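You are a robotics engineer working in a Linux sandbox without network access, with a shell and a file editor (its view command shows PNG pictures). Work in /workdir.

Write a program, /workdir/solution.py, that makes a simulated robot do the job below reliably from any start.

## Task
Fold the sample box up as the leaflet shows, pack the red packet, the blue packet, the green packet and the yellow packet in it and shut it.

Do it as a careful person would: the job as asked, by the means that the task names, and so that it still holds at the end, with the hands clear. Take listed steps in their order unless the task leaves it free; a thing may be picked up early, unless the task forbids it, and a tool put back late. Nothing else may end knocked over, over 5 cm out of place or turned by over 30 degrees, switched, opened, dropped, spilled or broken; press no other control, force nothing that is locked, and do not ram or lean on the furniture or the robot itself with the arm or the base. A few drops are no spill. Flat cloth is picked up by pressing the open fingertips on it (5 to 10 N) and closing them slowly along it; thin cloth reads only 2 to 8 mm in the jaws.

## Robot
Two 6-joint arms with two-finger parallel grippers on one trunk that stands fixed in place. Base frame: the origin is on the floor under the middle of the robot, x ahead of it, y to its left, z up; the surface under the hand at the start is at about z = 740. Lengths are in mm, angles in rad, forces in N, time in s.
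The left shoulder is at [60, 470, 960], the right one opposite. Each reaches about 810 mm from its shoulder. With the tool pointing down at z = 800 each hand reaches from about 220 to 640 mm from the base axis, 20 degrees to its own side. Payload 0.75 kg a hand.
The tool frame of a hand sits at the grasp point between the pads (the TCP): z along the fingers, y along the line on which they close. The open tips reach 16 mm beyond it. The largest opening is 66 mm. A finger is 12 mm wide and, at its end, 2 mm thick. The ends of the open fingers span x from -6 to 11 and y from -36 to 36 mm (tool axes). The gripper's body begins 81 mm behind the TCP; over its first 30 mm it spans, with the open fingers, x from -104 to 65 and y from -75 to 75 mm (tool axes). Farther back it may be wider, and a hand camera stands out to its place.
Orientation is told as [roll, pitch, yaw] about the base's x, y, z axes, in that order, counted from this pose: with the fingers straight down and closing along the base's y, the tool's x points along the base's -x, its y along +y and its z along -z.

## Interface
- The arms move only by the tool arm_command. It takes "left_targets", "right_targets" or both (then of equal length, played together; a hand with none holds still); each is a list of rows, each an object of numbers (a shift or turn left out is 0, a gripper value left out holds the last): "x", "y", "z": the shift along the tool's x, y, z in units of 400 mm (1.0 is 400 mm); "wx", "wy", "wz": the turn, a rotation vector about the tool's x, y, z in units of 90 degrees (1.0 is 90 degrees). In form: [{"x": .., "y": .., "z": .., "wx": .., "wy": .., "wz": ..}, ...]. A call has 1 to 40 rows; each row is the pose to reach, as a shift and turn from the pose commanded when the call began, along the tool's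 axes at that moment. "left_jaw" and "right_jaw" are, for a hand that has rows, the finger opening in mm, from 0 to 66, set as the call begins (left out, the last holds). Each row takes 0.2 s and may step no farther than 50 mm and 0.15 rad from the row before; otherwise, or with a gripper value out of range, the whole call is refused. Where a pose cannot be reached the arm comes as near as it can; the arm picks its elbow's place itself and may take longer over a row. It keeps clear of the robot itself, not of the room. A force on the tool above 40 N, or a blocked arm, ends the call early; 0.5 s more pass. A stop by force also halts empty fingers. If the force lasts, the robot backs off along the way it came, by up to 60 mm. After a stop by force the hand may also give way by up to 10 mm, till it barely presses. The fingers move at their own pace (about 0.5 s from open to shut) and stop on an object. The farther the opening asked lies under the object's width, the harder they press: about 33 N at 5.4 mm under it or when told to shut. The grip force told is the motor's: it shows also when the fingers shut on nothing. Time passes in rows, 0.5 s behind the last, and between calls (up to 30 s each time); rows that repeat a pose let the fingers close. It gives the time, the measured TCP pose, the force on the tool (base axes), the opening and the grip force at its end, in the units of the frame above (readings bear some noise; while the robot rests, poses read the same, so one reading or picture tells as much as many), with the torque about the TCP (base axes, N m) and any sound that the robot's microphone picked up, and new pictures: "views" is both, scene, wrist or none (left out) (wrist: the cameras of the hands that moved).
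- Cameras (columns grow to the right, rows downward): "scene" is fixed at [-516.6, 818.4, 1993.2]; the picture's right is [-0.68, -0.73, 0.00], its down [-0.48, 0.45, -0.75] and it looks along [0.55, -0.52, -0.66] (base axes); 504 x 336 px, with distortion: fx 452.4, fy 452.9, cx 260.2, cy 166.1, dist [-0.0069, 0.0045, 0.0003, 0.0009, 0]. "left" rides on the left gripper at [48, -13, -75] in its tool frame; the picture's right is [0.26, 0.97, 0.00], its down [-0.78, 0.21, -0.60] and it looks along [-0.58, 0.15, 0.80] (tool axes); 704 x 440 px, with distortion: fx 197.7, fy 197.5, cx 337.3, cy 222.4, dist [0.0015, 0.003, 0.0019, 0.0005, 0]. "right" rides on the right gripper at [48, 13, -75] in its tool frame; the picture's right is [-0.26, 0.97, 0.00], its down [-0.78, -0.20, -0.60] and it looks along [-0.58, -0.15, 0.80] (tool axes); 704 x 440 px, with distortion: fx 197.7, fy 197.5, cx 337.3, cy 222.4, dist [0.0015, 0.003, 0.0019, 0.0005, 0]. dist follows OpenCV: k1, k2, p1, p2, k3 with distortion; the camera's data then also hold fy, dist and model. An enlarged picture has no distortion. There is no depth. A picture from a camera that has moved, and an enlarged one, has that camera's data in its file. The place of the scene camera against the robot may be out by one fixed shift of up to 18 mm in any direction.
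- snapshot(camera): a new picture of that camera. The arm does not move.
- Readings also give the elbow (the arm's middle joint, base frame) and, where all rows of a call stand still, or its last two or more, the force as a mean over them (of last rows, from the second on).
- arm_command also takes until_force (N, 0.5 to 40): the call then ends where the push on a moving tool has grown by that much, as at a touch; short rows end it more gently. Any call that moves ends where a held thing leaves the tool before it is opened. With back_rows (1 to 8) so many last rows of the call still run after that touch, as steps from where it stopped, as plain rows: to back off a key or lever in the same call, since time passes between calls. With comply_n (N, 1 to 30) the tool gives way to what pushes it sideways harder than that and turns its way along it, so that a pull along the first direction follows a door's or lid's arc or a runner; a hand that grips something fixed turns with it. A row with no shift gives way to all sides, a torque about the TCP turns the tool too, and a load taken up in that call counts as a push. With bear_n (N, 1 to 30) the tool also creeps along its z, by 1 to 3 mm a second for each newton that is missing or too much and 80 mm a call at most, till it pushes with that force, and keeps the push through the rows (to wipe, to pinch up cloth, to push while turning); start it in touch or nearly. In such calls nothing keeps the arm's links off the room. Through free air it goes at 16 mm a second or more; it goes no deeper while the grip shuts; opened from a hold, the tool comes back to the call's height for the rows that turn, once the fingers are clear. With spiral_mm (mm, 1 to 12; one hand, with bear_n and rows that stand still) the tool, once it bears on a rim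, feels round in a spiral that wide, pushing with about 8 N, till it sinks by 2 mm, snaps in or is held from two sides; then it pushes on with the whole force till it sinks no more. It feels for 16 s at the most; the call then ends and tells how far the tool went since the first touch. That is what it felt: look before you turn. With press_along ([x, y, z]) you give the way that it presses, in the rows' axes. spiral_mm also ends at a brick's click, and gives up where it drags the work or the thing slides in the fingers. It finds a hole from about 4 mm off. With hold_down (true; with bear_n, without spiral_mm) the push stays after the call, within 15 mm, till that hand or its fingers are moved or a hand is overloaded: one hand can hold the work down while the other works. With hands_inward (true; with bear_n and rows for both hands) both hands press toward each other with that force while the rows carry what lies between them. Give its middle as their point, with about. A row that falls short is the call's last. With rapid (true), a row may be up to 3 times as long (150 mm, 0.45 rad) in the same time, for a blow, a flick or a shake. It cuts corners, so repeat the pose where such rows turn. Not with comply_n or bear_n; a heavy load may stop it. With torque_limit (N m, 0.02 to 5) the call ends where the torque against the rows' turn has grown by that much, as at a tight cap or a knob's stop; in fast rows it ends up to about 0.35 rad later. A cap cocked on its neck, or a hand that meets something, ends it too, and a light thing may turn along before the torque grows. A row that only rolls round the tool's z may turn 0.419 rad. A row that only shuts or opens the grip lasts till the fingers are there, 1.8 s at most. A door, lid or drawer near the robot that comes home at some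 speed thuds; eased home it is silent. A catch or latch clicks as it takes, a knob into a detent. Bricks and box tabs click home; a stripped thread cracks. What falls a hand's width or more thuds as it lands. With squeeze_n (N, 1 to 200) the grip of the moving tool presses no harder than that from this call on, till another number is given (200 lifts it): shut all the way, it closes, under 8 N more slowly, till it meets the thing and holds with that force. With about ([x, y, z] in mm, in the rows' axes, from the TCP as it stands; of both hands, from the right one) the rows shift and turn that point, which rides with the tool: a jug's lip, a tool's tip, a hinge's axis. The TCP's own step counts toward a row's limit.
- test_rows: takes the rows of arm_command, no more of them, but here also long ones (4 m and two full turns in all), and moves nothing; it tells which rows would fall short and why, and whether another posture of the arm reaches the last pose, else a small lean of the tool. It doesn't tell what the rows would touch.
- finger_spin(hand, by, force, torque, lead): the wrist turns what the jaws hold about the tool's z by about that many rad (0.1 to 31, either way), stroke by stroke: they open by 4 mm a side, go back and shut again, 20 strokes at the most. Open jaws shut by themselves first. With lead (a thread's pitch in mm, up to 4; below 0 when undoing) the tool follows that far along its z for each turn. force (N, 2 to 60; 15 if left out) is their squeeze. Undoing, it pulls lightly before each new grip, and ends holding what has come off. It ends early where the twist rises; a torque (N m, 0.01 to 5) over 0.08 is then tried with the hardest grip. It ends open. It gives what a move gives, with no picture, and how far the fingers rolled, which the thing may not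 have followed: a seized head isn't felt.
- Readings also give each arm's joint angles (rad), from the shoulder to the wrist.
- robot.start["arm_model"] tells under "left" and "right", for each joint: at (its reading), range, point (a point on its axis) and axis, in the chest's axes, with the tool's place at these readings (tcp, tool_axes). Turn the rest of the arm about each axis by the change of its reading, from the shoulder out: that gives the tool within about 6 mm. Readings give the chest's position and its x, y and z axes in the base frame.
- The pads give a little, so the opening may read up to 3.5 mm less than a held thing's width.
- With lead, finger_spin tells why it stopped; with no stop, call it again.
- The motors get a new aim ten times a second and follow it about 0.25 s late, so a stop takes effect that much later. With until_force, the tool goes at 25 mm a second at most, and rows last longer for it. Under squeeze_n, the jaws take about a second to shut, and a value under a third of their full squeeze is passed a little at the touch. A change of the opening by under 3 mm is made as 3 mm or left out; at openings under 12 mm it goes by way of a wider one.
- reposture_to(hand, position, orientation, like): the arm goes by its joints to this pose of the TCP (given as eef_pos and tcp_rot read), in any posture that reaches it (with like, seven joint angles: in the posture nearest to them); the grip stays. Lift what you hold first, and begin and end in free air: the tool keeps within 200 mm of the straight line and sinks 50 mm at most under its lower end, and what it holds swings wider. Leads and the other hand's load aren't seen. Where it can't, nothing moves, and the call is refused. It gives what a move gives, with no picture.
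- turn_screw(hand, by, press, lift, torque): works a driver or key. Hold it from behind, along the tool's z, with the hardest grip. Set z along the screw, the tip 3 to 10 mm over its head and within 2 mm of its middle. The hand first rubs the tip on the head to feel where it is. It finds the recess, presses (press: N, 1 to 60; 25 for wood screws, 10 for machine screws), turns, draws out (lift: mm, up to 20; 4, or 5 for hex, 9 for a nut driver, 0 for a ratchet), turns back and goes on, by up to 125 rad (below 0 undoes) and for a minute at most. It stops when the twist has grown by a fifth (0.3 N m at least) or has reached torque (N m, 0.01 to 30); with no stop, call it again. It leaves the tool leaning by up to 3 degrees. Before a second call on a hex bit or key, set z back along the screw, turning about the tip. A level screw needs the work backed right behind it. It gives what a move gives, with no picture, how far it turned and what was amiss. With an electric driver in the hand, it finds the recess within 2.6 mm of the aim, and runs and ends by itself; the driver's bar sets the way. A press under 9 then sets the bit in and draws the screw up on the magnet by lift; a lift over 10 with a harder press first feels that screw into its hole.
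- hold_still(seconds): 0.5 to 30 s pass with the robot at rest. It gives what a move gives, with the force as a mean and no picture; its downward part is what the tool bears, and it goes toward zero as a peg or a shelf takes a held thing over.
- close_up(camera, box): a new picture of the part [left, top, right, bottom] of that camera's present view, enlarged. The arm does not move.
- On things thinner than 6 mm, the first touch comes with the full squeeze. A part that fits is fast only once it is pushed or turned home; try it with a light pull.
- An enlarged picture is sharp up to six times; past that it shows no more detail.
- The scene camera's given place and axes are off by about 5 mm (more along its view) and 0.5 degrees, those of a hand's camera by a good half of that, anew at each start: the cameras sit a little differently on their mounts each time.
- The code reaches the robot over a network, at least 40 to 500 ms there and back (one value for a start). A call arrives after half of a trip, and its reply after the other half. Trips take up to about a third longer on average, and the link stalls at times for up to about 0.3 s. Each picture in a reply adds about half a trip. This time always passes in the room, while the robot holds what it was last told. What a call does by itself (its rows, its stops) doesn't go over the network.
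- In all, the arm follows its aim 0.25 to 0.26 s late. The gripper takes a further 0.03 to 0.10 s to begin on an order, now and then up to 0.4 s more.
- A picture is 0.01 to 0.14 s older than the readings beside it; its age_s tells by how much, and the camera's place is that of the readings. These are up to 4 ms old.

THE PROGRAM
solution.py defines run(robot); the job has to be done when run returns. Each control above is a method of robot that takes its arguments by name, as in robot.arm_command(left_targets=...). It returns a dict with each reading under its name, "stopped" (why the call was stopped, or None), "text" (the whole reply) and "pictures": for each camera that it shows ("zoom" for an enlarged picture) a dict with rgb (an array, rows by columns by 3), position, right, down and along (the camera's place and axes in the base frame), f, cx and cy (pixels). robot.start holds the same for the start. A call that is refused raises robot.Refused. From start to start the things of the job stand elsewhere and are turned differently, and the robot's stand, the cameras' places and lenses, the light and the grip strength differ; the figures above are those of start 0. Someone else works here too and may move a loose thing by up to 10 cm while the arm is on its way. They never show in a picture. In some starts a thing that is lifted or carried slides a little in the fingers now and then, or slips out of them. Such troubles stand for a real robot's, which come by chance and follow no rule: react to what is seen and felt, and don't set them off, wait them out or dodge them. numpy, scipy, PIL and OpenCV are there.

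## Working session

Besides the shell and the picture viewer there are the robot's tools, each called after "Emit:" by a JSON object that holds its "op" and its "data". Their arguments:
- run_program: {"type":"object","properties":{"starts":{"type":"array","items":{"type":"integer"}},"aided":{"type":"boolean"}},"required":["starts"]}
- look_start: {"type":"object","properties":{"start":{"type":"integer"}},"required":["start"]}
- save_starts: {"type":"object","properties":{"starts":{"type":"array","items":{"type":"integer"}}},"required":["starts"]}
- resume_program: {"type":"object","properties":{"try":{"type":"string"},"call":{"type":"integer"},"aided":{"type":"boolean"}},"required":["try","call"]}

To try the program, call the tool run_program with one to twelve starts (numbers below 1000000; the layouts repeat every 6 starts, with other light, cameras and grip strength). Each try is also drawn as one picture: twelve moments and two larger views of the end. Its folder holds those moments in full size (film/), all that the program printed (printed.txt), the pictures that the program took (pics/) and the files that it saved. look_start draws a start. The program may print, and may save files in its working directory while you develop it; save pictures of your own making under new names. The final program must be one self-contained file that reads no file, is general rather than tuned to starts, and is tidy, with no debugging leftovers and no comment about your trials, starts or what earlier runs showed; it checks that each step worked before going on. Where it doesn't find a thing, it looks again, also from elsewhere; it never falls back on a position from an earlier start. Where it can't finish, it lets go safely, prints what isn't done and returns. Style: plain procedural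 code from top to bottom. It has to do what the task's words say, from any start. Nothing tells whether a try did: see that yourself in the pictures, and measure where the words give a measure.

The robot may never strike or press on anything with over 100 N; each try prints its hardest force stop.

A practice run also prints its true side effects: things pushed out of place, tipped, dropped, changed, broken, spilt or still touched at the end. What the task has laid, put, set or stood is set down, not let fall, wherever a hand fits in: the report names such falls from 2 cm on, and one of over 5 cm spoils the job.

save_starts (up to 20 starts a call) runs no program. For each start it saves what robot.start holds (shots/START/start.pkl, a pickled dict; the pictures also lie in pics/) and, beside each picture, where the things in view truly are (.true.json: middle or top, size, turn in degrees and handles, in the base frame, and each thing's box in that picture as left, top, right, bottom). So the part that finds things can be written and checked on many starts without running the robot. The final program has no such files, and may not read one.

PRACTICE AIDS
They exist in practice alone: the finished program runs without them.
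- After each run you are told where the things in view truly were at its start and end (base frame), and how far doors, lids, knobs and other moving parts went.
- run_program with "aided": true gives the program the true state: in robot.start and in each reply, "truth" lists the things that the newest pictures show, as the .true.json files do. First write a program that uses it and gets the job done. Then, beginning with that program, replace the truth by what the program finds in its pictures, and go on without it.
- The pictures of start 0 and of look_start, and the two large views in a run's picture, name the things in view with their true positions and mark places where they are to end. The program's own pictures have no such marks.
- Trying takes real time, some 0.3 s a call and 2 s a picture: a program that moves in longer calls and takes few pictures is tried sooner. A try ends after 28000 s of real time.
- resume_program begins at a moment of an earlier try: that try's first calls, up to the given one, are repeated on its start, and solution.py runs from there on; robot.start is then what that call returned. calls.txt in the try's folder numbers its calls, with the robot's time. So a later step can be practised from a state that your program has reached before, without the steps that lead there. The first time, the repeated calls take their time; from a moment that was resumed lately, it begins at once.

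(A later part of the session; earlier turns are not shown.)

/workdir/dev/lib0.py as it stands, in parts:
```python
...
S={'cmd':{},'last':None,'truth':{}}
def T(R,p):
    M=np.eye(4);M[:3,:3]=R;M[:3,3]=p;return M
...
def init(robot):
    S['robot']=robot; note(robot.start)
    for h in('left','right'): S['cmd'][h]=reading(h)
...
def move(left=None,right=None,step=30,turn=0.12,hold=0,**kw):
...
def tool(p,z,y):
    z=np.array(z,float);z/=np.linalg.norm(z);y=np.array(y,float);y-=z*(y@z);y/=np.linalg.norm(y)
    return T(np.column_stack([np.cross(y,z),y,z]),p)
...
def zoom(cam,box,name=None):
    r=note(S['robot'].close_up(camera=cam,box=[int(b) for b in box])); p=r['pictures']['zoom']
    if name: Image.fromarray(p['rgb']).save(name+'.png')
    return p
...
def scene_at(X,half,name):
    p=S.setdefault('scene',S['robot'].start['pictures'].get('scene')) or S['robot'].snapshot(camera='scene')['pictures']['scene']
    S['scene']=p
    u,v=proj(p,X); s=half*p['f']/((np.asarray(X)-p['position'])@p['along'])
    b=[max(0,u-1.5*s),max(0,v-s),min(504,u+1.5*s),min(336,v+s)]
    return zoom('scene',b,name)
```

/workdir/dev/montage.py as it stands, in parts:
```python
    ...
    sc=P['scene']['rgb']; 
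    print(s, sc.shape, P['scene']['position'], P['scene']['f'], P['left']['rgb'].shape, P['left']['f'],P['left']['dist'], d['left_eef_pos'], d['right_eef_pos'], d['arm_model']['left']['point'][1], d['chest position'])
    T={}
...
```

```bash
cd /workdir/runs/004_start1; cut -c1-420 printed.txt | grep -v -E '^(right_|chest|left_)'; ls pics | tr '\n' ' '; python3 -c "
from PIL import Image
import numpy as np
I=lambda n:np.array(Image.open(n+'.png').resize((504,332)))
Image.fromarray(np.vstack([np.hstack([I('g1'),I('g2'),I('g3')]),np.hstack([I('g4'),I('g5'),I('g5')*0])])).save('/workdir/dev/m.png')
"
```

```text
/workdir/runs/004_start1 ['.link', 'solution.py', 'printed.txt', 'pics'] True
{'stopped': None, 'text': 'left hand would fall short: row 2 (row 2: the arm is stretched; short by 338.0 mm and 0.0 rad; no clear posture reaches the last pose from here)', 'left hand would fall short': 'row 2 (row 2: the arm is stretched; short by 338.0 mm and 0.0 rad; no clear posture reaches the last pose from here)', 'truth': [{'name': 'sample box', 'centre': [414.0, 0.0, 741.0], 'size': [203.0, 163.0, 3.0], 'ya
 left t 2.4 pos [329.1 156.4 914.6] read-cmd [ 4.4 -3.5  5.3] rot [-1.  -0.9  0.2] F [-0.5, -1.3, 1.2] w 65.9 q [0.679, 0.574, 0.0, 1.344, 0.391, 1.712, 0.374]
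 left t 4.9 pos [328.1 156.7 914.3] read-cmd [ 3.4 -3.2  5. ] rot [-1.  -0.7  0.1] F [-0.4, 1.1, 1.7] w 65.9 q [0.679, 0.576, 0.0, 1.347, 0.394, 1.712, 0.372]
 left t 6.7 pos [337.7  62.8 861.6] read-cmd [3.  2.9 2.3] rot [-0.4 -0.   0.2] F [-6.2, 6.8, 0.0] w 65.9 q [0.798, 0.929, 0.0, 0.878, 0.457, 1.785, 0.532]
 left t 9.1 pos [338.1  61.7 861.5] read-cmd [3.4 1.8 2.2] rot [-0.5 -0.   0.2] F [-5.9, 7.3, -0.1] w 65.9 q [0.798, 0.932, 0.0, 0.871, 0.459, 1.787, 0.534]
t: 9.1
 left t 13.0 pos [382.2   2.3 891.8] read-cmd [ 2.2  2.3 -8.2] rot [0.6 0.8 0.9] F [4.5, -5.4, 0.1] w 65.9 q [0.965, 0.599, 0.0, 1.286, 0.007, 0.927, -0.565]
 left t 16.1 pos [380.7   3.9 891.3] read-cmd [ 0.7  3.9 -8.7] rot [ 0.9  0.7 -0. ] F [0.9, -0.9, -0.8] w 65.9 q [0.965, 0.593, 0.0, 1.299, 0.009, 0.923, 0.204]
 left t 19.3 pos [379.5   1.1 892.6] read-cmd [-0.5  1.1 -7.4] rot [ 0.6  0.3 -0.5] F [2.9, -4.2, -0.1] w 65.9 q [0.97, 0.593, 0.0, 1.299, 0.009, 0.916, 0.984]
 left t 22.5 pos [378.6   2.1 892.5] read-cmd [-1.4  2.1 -7.5] rot [ 0.8  0.6 -0.4] F [1.4, -2.8, -1.8] w 0.0 q [0.97, 0.592, 0.0, 1.299, 0.01, 0.923, 1.77]
 left t 25.8 pos [379.1   2.3 893.3] read-cmd [-0.9  2.3 -6.7] rot [ 0.8  0.5 -0. ] F [0.2, -0.7, -1.3] w 0.0 q [0.97, 0.59, 0.0, 1.299, 0.005, 0.923, 2.564]
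(3, 0, 0) left t 27.8 pos [379.6   1.6 895.1] read-cmd [-3.4  1.6 -4.9] rot [0.6 0.4 0.1] F [-3.2, 2.6, -1.6] w 0.0 q [0.97, 0.59, 0.0, 1.293, 0.005, 0.925, 2.567]
(3, 0, 0) left t 28.9 pos [381.5  -0.4 899.2] read-cmd [-4.5 -0.4 -0.8] rot [ 0.3  0.2 -0.1] F [-3.4, 5.4, -2.1] w 0.0 q [0.969, 0.59, 0.0, 1.281, 0.007, 0.93, 2.564]
(3, 0, 0) left t 30.1 pos [385.8  -0.  902. ] read-cmd [-3.2 -0.   2. ] rot [0. 0. 0.] F [-4.1, 5.1, -1.2] w 0.0 q [0.962, 0.592, 0.0, 1.269, 0.01, 0.935, 2.555]
(-3, 0, 0) left t 31.3 pos [386.3  -0.5 902.3] read-cmd [ 0.3 -0.5  2.3] rot [-0.1 -0.   0. ] F [-0.1, -0.6, 0.9] w 0.0 q [0.962, 0.592, 0.0, 1.269, 0.01, 0.932, 2.555]
(-3, 0, 0) left t 32.4 pos [385.6   0.5 899.8] read-cmd [ 2.6  0.5 -0.2] rot [-0.   0.1  0.2] F [2.4, -3.9, 0.1] w 0.0 q [0.962, 0.592, 0.0, 1.276, 0.01, 0.927, 2.559]
(-3, 0, 0) left t 33.6 pos [383.3   1.7 896.5] read-cmd [ 3.3  1.7 -3.5] rot [0.3 0.3 0.3] F [4.1, -5.3, -1.1] w 0.0 q [0.965, 0.592, 0.0, 1.286, 0.007, 0.923, 2.564]
(0, 3, 0) left t 34.8 pos [381.8   3.8 892.9] read-cmd [ 1.8  0.8 -7.1] rot [0.6 0.5 0.3] F [5.1, -6.4, 0.3] w 0.0 q [0.965, 0.592, 0.0, 1.3, 0.007, 0.918, 2.564]
(0, 3, 0) left t 35.9 pos [380.9   5.  892.8] read-cmd [ 0.9 -1.  -7.2] rot [0.6 0.5 0.3] F [4.7, -6.8, -0.4] w 0.0 q [0.965, 0.585, 0.0, 1.311, 0.007, 0.913, 2.564]
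(0, 3, 0) left t 37.1 pos [379.5   7.2 892.8] read-cmd [-0.5 -1.8 -7.2] rot [0.6 0.5 0. ] F [4.1, -6.7, -0.1] w 0.0 q [0.965, 0.576, 0.0, 1.326, 0.009, 0.904, 2.56]
(0, -3, 0) left t 38.3 pos [379.4   7.4 892.9] read-cmd [-0.6  1.4 -7.1] rot [0.6 0.5 0. ] F [1.0, -1.9, -1.0] w 0.0 q [0.965, 0.576, 0.0, 1.328, 0.009, 0.904, 2.56]
(0, -3, 0) left t 39.5 pos [379.8   6.7 894.9] read-cmd [-0.2  3.7 -5.1] rot [0.6 0.5 0.2] F [-2.0, 3.1, -1.5] w 0.0 q [0.965, 0.574, 0.0, 1.321, 0.009, 0.911, 2.562]
(0, -3, 0) left t 40.6 pos [380.3   4.  899. ] read-cmd [ 0.3  4.  -1. ] rot [0.2 0.2 0.2] F [-2.8, 5.7, -0.6] w 0.0 q [0.967, 0.574, 0.0, 1.309, 0.007, 0.916, 2.567]
(0, 0, 3) left t 41.8 pos [379.9   4.5 899.4] read-cmd [-0.1  4.5 -3.6] rot [0.4 0.3 0.3] F [-2.0, 4.1, -1.4] w 0.0 q [0.967, 0.574, 0.0, 1.306, 0.007, 0.922, 2.567]
(0, 0, 3) left t 43.0 pos [380.    3.9 901.4] read-cmd [ 0.   3.9 -4.6] rot [0.4 0.3 0.3] F [-2.0, 3.8, -2.6] w 0.0 q [0.967, 0.574, 0.0, 1.3, 0.007, 0.93, 2.567]
(0, 0, 3) left t 44.1 pos [380.3   3.7 904.1] read-cmd [ 0.3  3.7 -4.9] rot [0.5 0.4 0.3] F [-1.0, 4.2, -0.8] w 0.0 q [0.967, 0.574, 0.0, 1.29, 0.005, 0.942, 2.567]
(0, 0, -3) left t 45.3 pos [381.    2.1 904.8] read-cmd [ 1.   2.1 -1.2] rot [0.1 0.2 0.2] F [0.9, -0.7, -0.3] w 0.0 q [0.969, 0.574, 0.0, 1.288, 0.005, 0.935, 2.567]
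(0, 0, -3) left t 46.5 pos [381.7   1.  905.2] read-cmd [1.7 1.  2.2] rot [-0.2 -0.   0.3] F [2.2, -2.0, 1.4] w 0.0 q [0.969, 0.574, 0.0, 1.29, 0.005, 0.929, 2.567]
(0, 0, -3) left t 47.7 pos [382.2   0.2 905.1] read-cmd [2.2 0.2 5.1] rot [-0.4 -0.3  0.3] F [3.0, -1.6, 1.3] w 0.0 q [0.969, 0.574, 0.0, 1.29, 0.005, 0.922, 2.569]
 left t 49.4 pos [382.1  -0.4 788.5] read-cmd [ 2.1 -0.4  8.5] rot [-0.6 -0.3  0.3] F [0.6, -1.0, 0.7] w 0.0 q [0.969, 0.75, 0.0, 1.393, 0.007, 0.639, 2.567]
STOP stopped in row 2 (left hand): the force on the tool changed by as much as was asked; the commanded pose now lies on the row's line, as far along as the tool got
 left t 51.9 pos [381.9  -0.5 760.5] read-cmd [ 1.9 -0.5 20.5] rot [-0.6 -0.3  0.3] F [1.2, -0.8, 1.0] w 0.0 q [0.969, 0.808, 0.0, 1.393, 0.007, 0.583, 2.567]
t: 51.9
left joints allow a turn about the tool's z of: [5.585, -0.524]
stopped in row 2 (left hand): the force on the tool changed by as much as was asked; the commanded pose now lies on the row's line, as far along as the tool got
{'stopped': None, 'text': 'every row is in reach', 'every row is in reach': '', 'truth': [{'name': 'sample box', 'centre': [414.0, 0.0, 741.0], 'size': [203.0, 163.0, 3.0], 'yaw': 2.0, 'tilt': 0, 'foot_top_z': [740.0, 743.0]}, {'name': 'red packet', 'centre': [400.0, -215.0, 753.0], 'size': [76.0, 47.0, 26.0], 'yaw': 3.0, 'tilt': 0, 'foot_top_z': [740.0, 766.0]}, {'name': 'sample box inside', 'top': [414.0, 1.0, 743.
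 left t 53.6 pos [376.7   7.4 771.4] read-cmd [-3.3  7.4 31.4] rot [0.1 0.1 0.3] F [4.2, -5.7, -1.6] w 0.0 q [0.969, 0.763, 0.0, 1.435, 0.007, 0.6, 2.567]
 left t 55.9 pos [376.8   8.  873.1] read-cmd [ -3.2   8.  -26.9] rot [2.7 1.8 0.5] F [0.0, -0.2, -3.5] w 0.0 q [0.969, 0.618, 0.0, 1.312, 0.003, 0.922, 0.948]
t: 55.9
000_left.json 000_left.png 000_right.json 000_right.png 000_scene.json 000_scene.png 002_left.json 002_left.png 002_scene.json 002_scene.png 004_left.json 004_left.png 004_scene.json 004_scene.png 008_zoom.json 008_zoom.png 010_zoom.json 010_zoom.png 013_zoom.json 013_zoom.png 015_zoom.json 015_zoom.png 018_zoom.json 018_zoom.png 
```

View /workdir/dev/m.png

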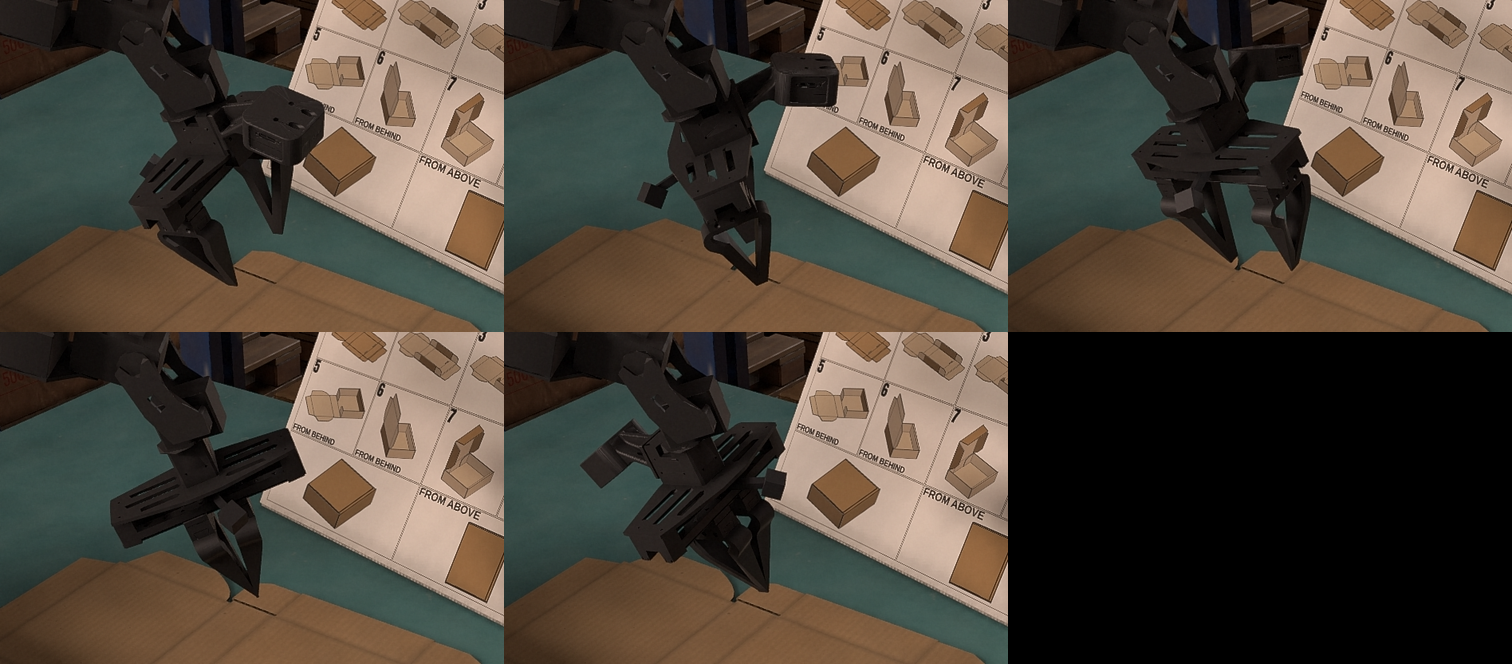

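```bash
cd /workdir && cat > dev/kin.py <<'E'
import numpy as np
from scipy.spatial.transform import Rotation as Rot
def build(model,chest):
    idx=[i for i in range(7) if model['range'][i][1]>model['range'][i][0]]
    return dict(at=np.array(model['at'])[idx],pt=np.array(model['point'])[idx]+chest,ax=np.array(model['axis'])[idx],rng=np.array(model['range'])[idx],
      tcp=np.vstack([np.column_stack([np.array(model['tool_axes']).T,np.array(model['tcp'])+chest]),[0,0,0,1]]),idx=idx)
def fk(A,q):
    M=np.eye(4);J=[]
    for a,p,d in zip(A['ax'],A['pt'],q-A['at']):
        J.append((M[:3,:3]@a,M[:3,:3]@p+M[:3,3]))
        R=Rot.from_rotvec(a/np.linalg.norm(a)*d).as_matrix();E=np.eye(4);E[:3,:3]=R;E[:3,3]=p-R@p;M=M@E
    M=M@A['tcp']
    return M,np.array([np.r_[np.cross(a,M[:3,3]-p),a] for a,p in J]).T
E
python3 - <<'E'
import sys;sys.path.insert(0,'/workdir/dev')
from kin import *
import pickle,re
np.set_printoptions(precision=2,suppress=True,linewidth=200)
d=pickle.load(open('/workdir/shots/1/start.pkl','rb'))
for h in('left','right'):
    A=build(d['arm_model'][h],np.array(d['chest position']))
    M,J=fk(A,np.zeros(6));print(M);print(J)
A=build(d['arm_model']['left'],np.array(d['chest position']))
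for l in open('/workdir/runs/004_start1/printed.txt'):
    m=re.search(r'pos \[(.*?)\] read-cmd \[(.*?)\] rot \[(.*?)\] F \[(.*?)\].* q \[(.*?)\]',l)
    if not m: continue
    p,dp,dr,F,q=[np.array([float(x) for x in g.replace(',',' ').split()]) for g in m.groups()]
    M,J=fk(A,q[A['idx']])
    dq=np.linalg.solve(J,np.r_[dp,np.radians(dr)])
    print(M[:3,3]-p,'dq mrad',dq*1000,'tau',(J[:3].T@F)/1000)
E
python3 -c "
from PIL import Image
import numpy as np
I=lambda n:np.array(Image.open('/workdir/runs/004_start1/pics/'+n+'.png'))
Image.fromarray(np.hstack([I('002_left'),I('004_left')])).save('/workdir/dev/m.png')
"
```

```text
[[   1.      0.     -0.    119.6 ]
 [  -0.      1.     -0.    470.07]
 [   0.     -0.      1.   1759.74]
 [   0.      0.      0.      1.  ]]
[[ -0.03 799.65 499.64  -0.   199.68   0.  ]
 [-59.5   -0.01  -0.    -0.02  -0.     0.03]
 [ -0.   -59.5    0.07  -0.     0.06   0.  ]
 [  0.     0.     0.     0.     0.     0.  ]
 [  0.     1.     1.     0.     1.     0.  ]
 [ -1.     0.    -0.    -1.     0.    -1.  ]]
[[   1.     -0.     -0.    119.72]
 [   0.      1.      0.   -469.87]
 [   0.     -0.      1.   1759.89]
 [   0.      0.      0.      1.  ]]
[[ -0.03 799.79 499.77  -0.06 199.74  -0.05]
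 [ 59.62   0.03   0.02   0.06  -0.    -0.07]
 [  0.   -59.62  -0.08   0.    -0.03   0.  ]
 [  0.    -0.    -0.     0.     0.     0.  ]
 [  0.     1.     1.    -0.     1.     0.  ]
 [  1.     0.     0.     1.    -0.     1.  ]]
[-0.07 -0.2   0.7 ] dq mrad [ -1.92  -3.25 -19.38   4.03  -0.6   -0.02] tau [ 0.51 -0.51 -0.35  0.34  0.02 -0.  ]
[-0.04 -0.42 -0.18] dq mrad [ -1.53  -3.8  -15.98   5.34   0.07  -1.98] tau [-0.17 -0.64 -0.06 -0.02  0.34  0.  ]
[-0.39 -0.37 -0.12] dq mrad [-9.23 -8.25  8.2   1.61 -1.47 -8.41] tau [ 0.64  0.91  2.12 -0.24  1.67  0.  ]
[-0.32 -0.2   0.33] dq mrad [-8.72 -3.74 -0.2   3.22  0.81 -7.  ] tau [ 0.38  0.97  2.16 -0.35  1.7   0.  ]
[ 0.54 -0.03  0.88] dq mrad [-6.24 16.8  -4.65  2.67  4.35  9.16] tau [-0.36 -0.53 -2.01 -0.1  -1.33  0.  ]
[0.37 0.26 0.51] dq mrad [-5.99 11.89  5.14  3.7   2.89 -7.53] tau [-0.13  0.37 -0.08 -0.04 -0.19 -0.  ]
[-0.    0.4  -0.35] dq mrad [ -0.95  11.19   3.61   2.11  -3.12 -10.98] tau [-0.02 -0.29 -1.41 -0.   -0.96 -0.  ]
[ 0.04  0.36 -0.14] dq mrad [ -1.24  10.08   4.65   4.18   2.78 -10.05] tau [ 0.24  0.81 -0.25  0.07 -0.47 -0.  ]
[0.25 0.51 0.18] dq mrad [-0.85  8.9   4.12 -0.49  3.43 -0.72] tau [ 0.13  0.69  0.26  0.04 -0.05  0.  ]
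[0.49 0.13 0.35] dq mrad [ 4.07  1.56 11.53 -2.58 -0.54  6.99] tau [0.67 1.16 1.67 0.18 0.85 0.  ]
[0.15 0.28 0.15] dq mrad [ 7.63 -3.23  6.99 -2.57  2.49  7.06] tau [-0.14  1.58  2.51 -0.04  1.34  0.  ]
[0.02 0.02 0.12] dq mrad [ 5.21 -8.65  8.22 -2.2   0.38  6.21] tau [0.27 1.06 2.21 0.07 1.31 0.  ]
[-0.15  0.06  0.03] dq mrad [-0.29 -1.23 -5.5   1.25  5.3  -0.64] tau [ 0.24 -0.54 -0.44  0.07 -0.14  0.  ]
[-0.01 -0.13  0.38] dq mrad [-4.87  4.61 -7.62  2.24  4.03 -2.12] tau [ 0.14 -0.33 -1.3   0.04 -0.87 -0.  ]
[ 0.12 -0.36  0.41] dq mrad [-7.12  9.85 -6.78  2.33  4.23 -2.72] tau [-0.21  0.2  -1.48 -0.06 -1.19 -0.  ]
[-0.08 -0.   -0.58] dq mrad [-3.64 17.35 -8.72  0.76  4.94  1.47] tau [-0.32 -0.72 -2.42 -0.08 -1.56 -0.  ]
[-0.15  0.21 -0.04] dq mrad [ -0.12  20.77 -14.29  -0.71   7.06   5.71] tau [-0.   -0.33 -2.21  0.   -1.53 -0.  ]
[-0.12 -0.54  0.39] dq mrad [  2.43  20.25 -13.24   0.39   6.55   2.5 ] tau [ 0.24 -0.47 -2.21  0.07 -1.47 -0.  ]
[-0.35 -0.27 -0.41] dq mrad [-1.07 10.99  2.66  1.9  -0.06 -1.79] tau [ 0.14  0.42 -0.26  0.04 -0.34 -0.  ]
[-0.29 -0.24  0.7 ] dq mrad [-3.9   2.79  9.91  1.61  0.87 -0.97] tau [-0.06  1.08  1.57 -0.02  0.79  0.  ]
[-0.08 -0.02  0.48] dq mrad [-4.92 -6.92 14.45  1.68 -2.66 -2.08] tau [-0.52  0.72  1.97 -0.15  1.22  0.  ]
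[ 0.15 -0.28  0.74] dq mrad [-4.39 -4.04 17.61  0.08 -4.86  0.84] tau [-0.38  1.06  1.75 -0.11  0.94  0.  ]
[0.14 0.18 0.32] dq mrad [-3.87 -1.1  15.97 -0.12 -6.16  1.44] tau [-0.28  1.72  2.1  -0.09  0.97  0.  ]
[0.39 0.14 0.36] dq mrad [-4.3   1.69 11.57  0.55 -2.12  0.81] tau [-0.88  0.68  1.39 -0.25  0.81  0.  ]
[-0.19 -0.43  0.83] dq mrad [-4.26 -0.83  4.82  2.54 -0.57 -1.6 ] tau [-0.2   0.11 -0.19 -0.06 -0.18 -0.  ]
[-0.56  0.19  0.13] dq mrad [-3.96 -3.56 -0.77  1.77  1.45  0.82] tau [-0.39 -0.95 -1.29 -0.11 -0.64 -0.  ]
[-0.31 -0.09  0.71] dq mrad [-2.99 -6.74 -3.92 -1.42  1.92  2.84] tau [-0.9  -0.9  -1.29 -0.25 -0.66 -0.  ]
[ 0.28 -0.28  1.18] dq mrad [ -2.87 -16.54   2.34   1.11   2.59   1.9 ] tau [ 0.04 -0.6  -0.63  0.01 -0.27 -0.  ]
[0.39 0.07 0.02] dq mrad [ -2.44 -42.69   6.91   0.71  24.18   2.69] tau [-0.31 -0.84 -0.8  -0.06 -0.32 -0.  ]
[0.05 0.2  0.33] dq mrad [ -2.44 -85.1   42.88  -1.37  44.63   4.1 ] tau [-0.14 -0.44 -2.08 -0.02 -1.22 -0.  ]
[ 0.07 -0.    0.22] dq mrad [-2.47 38.54 15.22 -3.19  2.85  7.71] tau [0.06 1.95 1.13 0.02 0.17 0.  ]
```

View /workdir/dev/m.png

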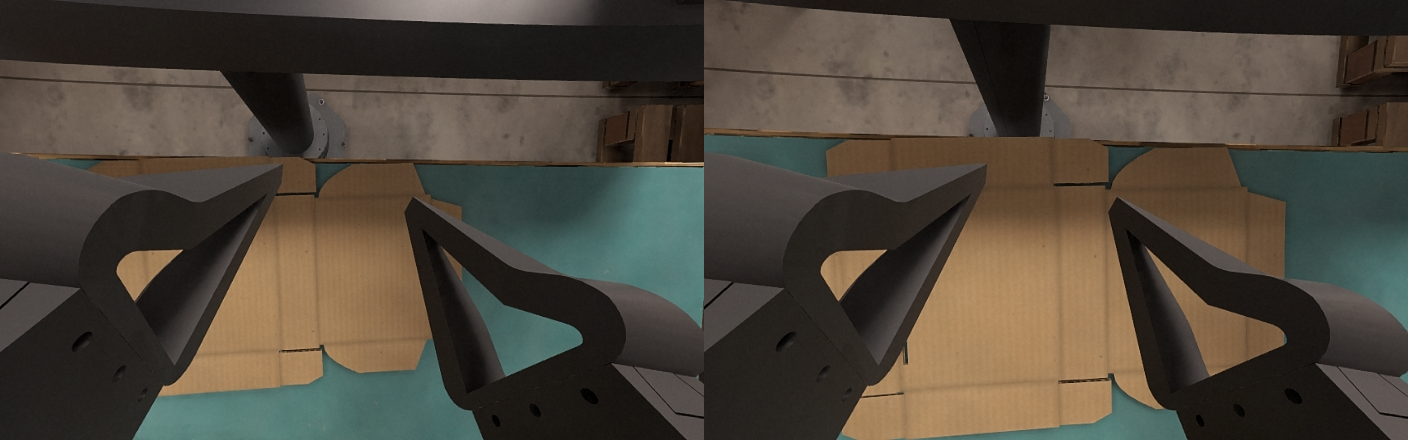

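```bash
cd /workdir && cat > dev/e2.py <<'E'
def run(robot):
    init(robot)
    b=S['truth']['sample box']; c=np.array(b['centre']); a=np.radians(b['yaw']); R=Rot.from_rotvec([0,0,a]).as_matrix()
    for x in(-100,0,100):
        for y in(-140,-30,80,190,290):
            scene_at(c+R@[x,y,0],75,None)
    for n in('red','blue','green','yellow'):
        scene_at(S['truth'][n+' packet']['centre'],60,n)
E
cat dev/lib0.py dev/e2.py > solution.py
```

```text
(no output)
```

Emit:
{"op": "run_program", "data": {"starts": [2], "aided": true}}

```text
start 2: the program ran to its end; ended at 7 s after 19 calls; force stops 0; side effects: none; picture: runs/005_start2/film.png
truly, at the start (base frame, mm): sample box middle [459.0, 32.0, 741.0], turned 0.0 degrees; red packet middle [394.0, -263.0, 753.0], turned 4.0 degrees; sample box inside top [459.0, 34.0, 743.0], turned 0.0 degrees; blue packet middle [415.0, -341.0, 753.0], turned -5.0 degrees; green packet middle [582.0, -241.0, 753.0], turned 7.0 degrees; yellow packet middle [524.0, -324.0, 753.0], turned 4.0 degrees; sample box left side middle [333.0, 32.0, 741.0], turned to 0.0 degrees (shut 90.0, open 0.0); sample box left front ear middle [333.0, -76.0, 741.0], turned to -0.0 degrees (shut 90.0, open 0.0); sample box left back ear middle [333.0, 138.0, 741.0], turned to 0.0 degrees (shut 90.0, open 0.0); sample box front wall middle [460.0, -75.0, 741.0], turned to -0.0 degrees (shut 90.0, open 0.0); sample box wall top middle [460.0, -103.0, 741.0], turned to -0.0 degrees (shut 90.0, open 0.0); sample box back wall middle [459.0, 139.0, 741.0], turned to -0.0 degrees (shut 90.0, open 0.0); sample box inner wall middle [460.0, -131.0, 741.0], turned to -0.0 degrees (shut 90.0, open 0.0); sample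 box right side middle [586.0, 32.0, 741.0], turned to 0.0 degrees (shut 90.0, open 0.0); sample box left lid wing middle [343.0, 243.0, 741.0], turned to 0.0 degrees (shut 90.0, open 0.0); sample box right front ear middle [586.0, -75.0, 741.0], turned to -0.0 degrees (shut 90.0, open 0.0)
truly, at the end (base frame, mm): sample box middle [459.0, 32.0, 741.0], turned 0.0 degrees; red packet middle [394.0, -263.0, 753.0], turned 4.0 degrees; sample box inside top [459.0, 34.0, 743.0], turned 0.0 degrees; blue packet middle [415.0, -341.0, 753.0], turned -5.0 degrees; green packet middle [582.0, -241.0, 753.0], turned 7.0 degrees; yellow packet middle [524.0, -324.0, 753.0], turned 4.0 degrees; sample box left side middle [333.0, 32.0, 741.0], turned to 0.0 degrees (shut 90.0, open 0.0); sample box left front ear middle [333.0, -76.0, 741.0], turned to -0.0 degrees (shut 90.0, open 0.0); sample box left back ear middle [333.0, 138.0, 741.0], turned to 0.0 degrees (shut 90.0, open 0.0); sample box front wall middle [460.0, -75.0, 741.0], turned to -0.0 degrees (shut 90.0, open 0.0); sample box wall top middle [460.0, -103.0, 741.0], turned to -0.0 degrees (shut 90.0, open 0.0); sample box back wall middle [459.0, 139.0, 741.0], turned to -0.0 degrees (shut 90.0, open 0.0); sample box inner wall middle [460.0, -131.0, 741.0], turned to -0.0 degrees (shut 90.0, open 0.0); sample box left lid wing middle [343.0, 243.0, 741.0], turned to 0.0 degrees (shut 90.0, open 0.0); sample box right side middle [586.0, 32.0, 741.0], turned to 0.0 degrees (shut 90.0, open 0.0); sample box right front ear middle [586.0, -75.0, 741.0], turned to -0.0 degrees (shut 90.0, open 0.0)
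truly, parts that move: sample box left side turns from 90 (shut) to 0 (open) degrees: 0 at the start, 0 to 0 on the way, 0 at the end; sample box left front ear turns from 90 (shut) to 0 (open) degrees: -0 at the start, -0 to -0 on the way, -0 at the end; sample box left back ear turns from 90 (shut) to 0 (open) degrees: 0 at the start, 0 to 0 on the way, 0 at the end; sample box front wall turns from 90 (shut) to 0 (open) degrees: -0 at the start, -0 to -0 on the way, -0 at the end; sample box wall top turns from 90 (shut) to 0 (open) degrees: -0 at the start, -0 to -0 on the way, -0 at the end; sample box back wall turns from 90 (shut) to 0 (open) degrees: -0 at the start, -0 to -0 on the way, -0 at the end; sample box inner wall turns from 90 (shut) to 0 (open) degrees: -0 at the start, -0 to -0 on the way, -0 at the end; sample box right side turns from 90 (shut) to 0 (open) degrees: 0 at the start, 0 to 0 on the way, 0 at the end
```

```bash
cd /workdir && cat > dev/rect.py <<'E'
import json,glob,numpy as np,cv2
from PIL import Image
fs=sorted(glob.glob('runs/005_start2/pics/*zoom.png'))[:15]
s=3.0
ys,xs=np.meshgrid(np.arange(-210,340,1/s),np.arange(-170,170,1/s))  # rows = x, cols = y
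a=np.radians(0.15)
X=np.stack([459.3+xs*np.cos(a)-ys*np.sin(a),32+xs*np.sin(a)+ys*np.cos(a),xs*0+742.8],-1)
acc=np.zeros(xs.shape+(3,));W=np.zeros(xs.shape)
for f in fs:
    p=json.load(open(f[:-3]+'json'));im=np.array(Image.open(f)).astype(np.float32)
    d=X-p['position'];z=d@p['along'];u=p['cx']+p['f']*(d@p['right'])/z;v=p['cy']+p['f']*(d@p['down'])/z
    w=np.clip(np.minimum(np.minimum(u,im.shape[1]-1-u),np.minimum(v,im.shape[0]-1-v)),0,None)**2
    acc+=cv2.remap(im,u.astype(np.float32),v.astype(np.float32),cv2.INTER_CUBIC)*w[...,None];W+=w
im=np.clip(acc/np.maximum(W,1e-6)[...,None]*1.5,0,255).astype(np.uint8)
np.save('dev/rect.npy',im)
im=im.copy()
for y in range(-200,340,20):
    c=int((y+210)*s);cv2.line(im,(c,0),(c,10),(255,255,0),1);cv2.putText(im,str(y),(c-12,22),0,0.4,(255,255,0))
for x in range(-160,170,20):
    c=int((x+170)*s);cv2.line(im,(0,c),(10,c),(255,255,0),1);cv2.putText(im,str(x),(12,c+4),0,0.4,(255,255,0))
Image.fromarray(im).save('dev/m.png')
I=lambda n:np.array(Image.open('runs/005_start2/'+n+'.png').resize((378,250)))
Image.fromarray(np.hstack([I(n) for n in('red','blue','green','yellow')])).save('dev/m2.png')
E
python3 dev/rect.py
```

```text
(no output)
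```

View /workdir/dev/m.png

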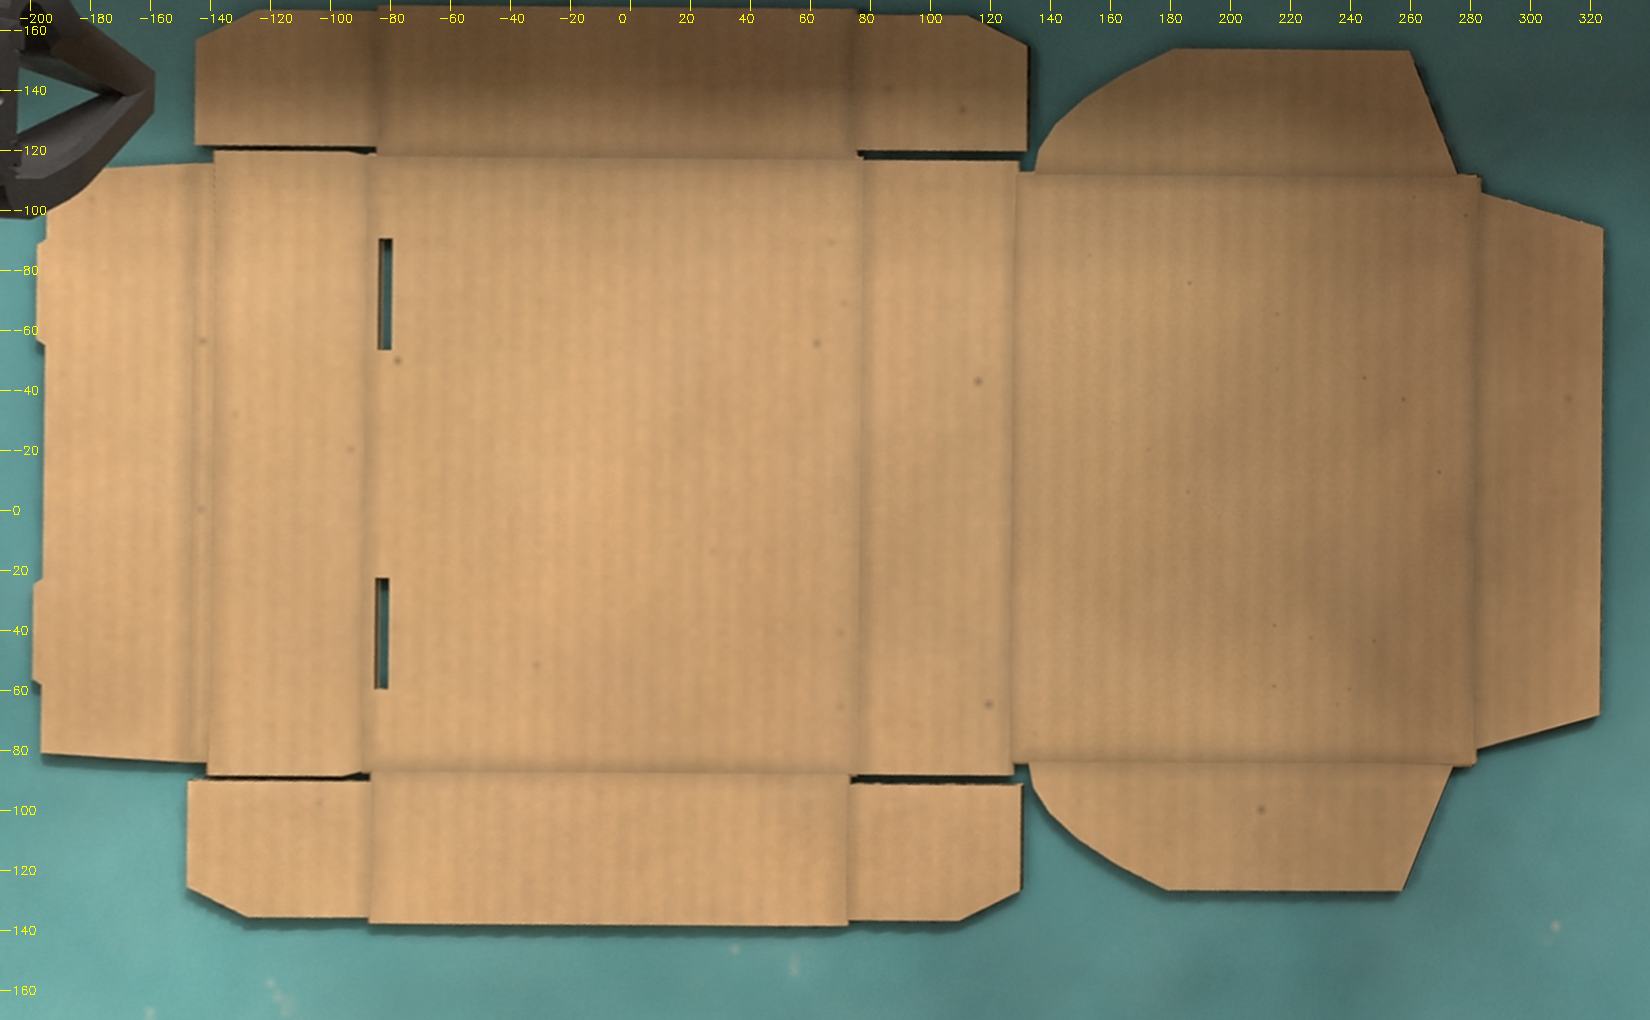

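View /workdir/dev/m2.png

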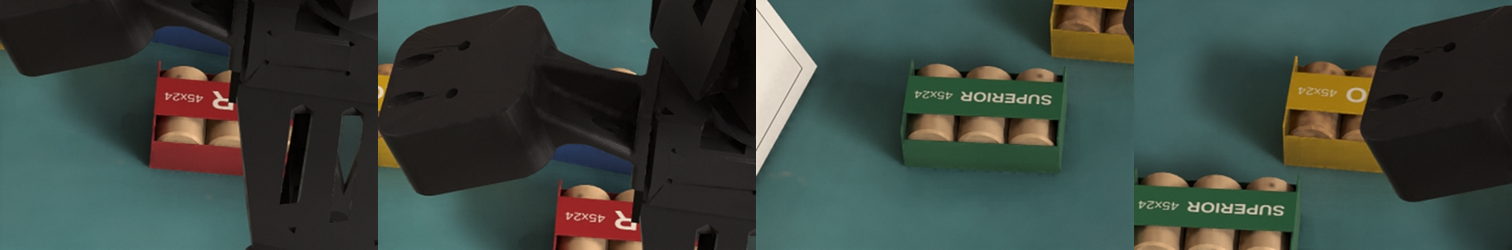

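```bash
cd /workdir
cat > dev/ak.py <<'E'
import numpy as np
from scipy.spatial.transform import Rotation as Rot
SH={'left':np.array([60,470,960.]),'right':np.array([60,-470,960.])}; SG={'left':-1,'right':1}
UP=np.array([59.6,0,300.]); FORE=300.; HAND=199.75
LO=np.array([-3.054,-1.815,0.035,-3.054,-1.8326,-3.054]);HI=np.array([3.054,1.2217,3.107,3.054,2.199,3.054])
def rz(a): c,s=np.cos(a),np.sin(a); return np.array([[c,-s,0],[s,c,0],[0,0,1]])
def ry(a): c,s=np.cos(a),np.sin(a); return np.array([[c,0,s],[0,1,0],[-s,0,c]])
def rx(a): c,s=np.cos(a),np.sin(a); return np.array([[1,0,0],[0,c,-s],[0,s,c]])
def frames(h,q):
    s=SG[h];R1=rz(s*q[0]);R2=R1@ry(q[1]);e=SH[h]+R2@UP;R3=R2@ry(q[2]);w=e+R3[:,2]*FORE;R4=R3@rz(s*q[3]);R5=R4@ry(q[4]);R6=R5@rz(s*q[5])
    p=w+R6[:,2]*HAND
    M=np.eye(4);M[:3,:3]=R6;M[:3,3]=p
    ax=np.array([s*R1[:,2],R1[:,1],R2[:,1],s*R3[:,2],R4[:,1],s*R5[:,2]]);pt=np.array([SH[h],SH[h],e,w,w,w])
    return M,ax,pt
def fk(h,q): return frames(h,q)[0]
def jac(h,q):
    M,ax,pt=frames(h,q); return np.vstack([np.cross(ax,M[:3,3]-pt).T,ax.T])
def ik(h,M,near=None):
    s=SG[h];w=M[:3,3]-HAND*M[:3,2]-SH[h];t=np.arctan2(w[1],w[0]);r=np.hypot(w[0],w[1]);a=np.linalg.norm(UP);be=np.arctan2(UP[0],UP[2])
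    c=(r*r+w[2]**2-a*a-FORE**2)/(2*a*FORE)
    if c>1: return None
    e=np.arccos(c);q2=np.arctan2(r,w[2])-np.arctan2(FORE*np.sin(e),a+FORE*c)-be;q3=e+be
    W=(rz(t)@ry(q2+q3)).T@M[:3,:3]
    b=np.arccos(np.clip(W[2,2],-1,1));al=np.arctan2(W[1,2],W[0,2]);ga=np.arctan2(W[2,1],-W[2,0])
    wrap=lambda x:(x+np.pi)%(2*np.pi)-np.pi
    sol=[np.array([s*t,q2,q3,s*al,b,s*ga]),np.array([s*t,q2,q3,s*wrap(al+np.pi),-b,s*wrap(ga+np.pi)])]
    if near is None: return min(sol,key=lambda q:abs(q[3]))
    return min(sol,key=lambda q:np.abs(q-near).sum())
E
cat > dev/e3.py <<'E'
import sys,pickle; sys.path.insert(0,'/workdir/dev')
from ak import *
def run(robot):
    init(robot); log=[]
    rng=np.random.default_rng(int(abs(robot.start['left_eef_pos'][0])*10))
    b=S['truth']['sample box']; c=np.array(b['centre']); a=np.radians(b['yaw']); R=rz(a)
    def rec(h,r,kind): log.append(dict(h=h,cmd=S['cmd'][h].copy(),r=r,kind=kind))
    for h in('left','right'): rec(h,robot.start,'start')
    park={'left':tool((330,400,1000),(0,0,-1),(0,1,0)),'right':tool((330,-400,1000),(0,0,-1),(0,1,0))}
    for h,o in(('left','right'),('right','left')):
        move(**{o:park[o]})
        for i in range(14):
            while True:
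                p=c+R@[rng.uniform(-150,60),rng.uniform(-150,200) if h=='left' else rng.uniform(-200,80),rng.uniform(60,170)]
                out=p-SH[h];out[2]=0;out/=np.linalg.norm(out)
                z=np.array([0,0,-1])+out*rng.uniform(0,0.6)+np.r_[rng.uniform(-.3,.3,2),0]
                ya=a+rng.uniform(-1.3,1.3)
                P=tool(p,z,(-np.sin(ya),np.cos(ya),0));q=ik(h,P)
                if q is not None and q[2]>0.6 and q[4]>0.4 and abs(q[5])<2.3 and abs(q[3])<1.2: break
            r=move(**{h:P,h+'_jaw':[66,0,30][i%3]},hold=1,views='wrist'); rec(h,r,'big')
            for k in range(2):
                q=q+rng.choice([-1,1],6)*rng.uniform(0.02,0.05,6)
                r=move(**{h:fk(h,q)},hold=1,**({'views':'wrist'} if k==1 and i%2 else {})); rec(h,r,'small')
    pickle.dump(log,open('log.pkl','wb'))
E
cat dev/lib0.py dev/e3.py > solution.py
```

```text
(no output)
```

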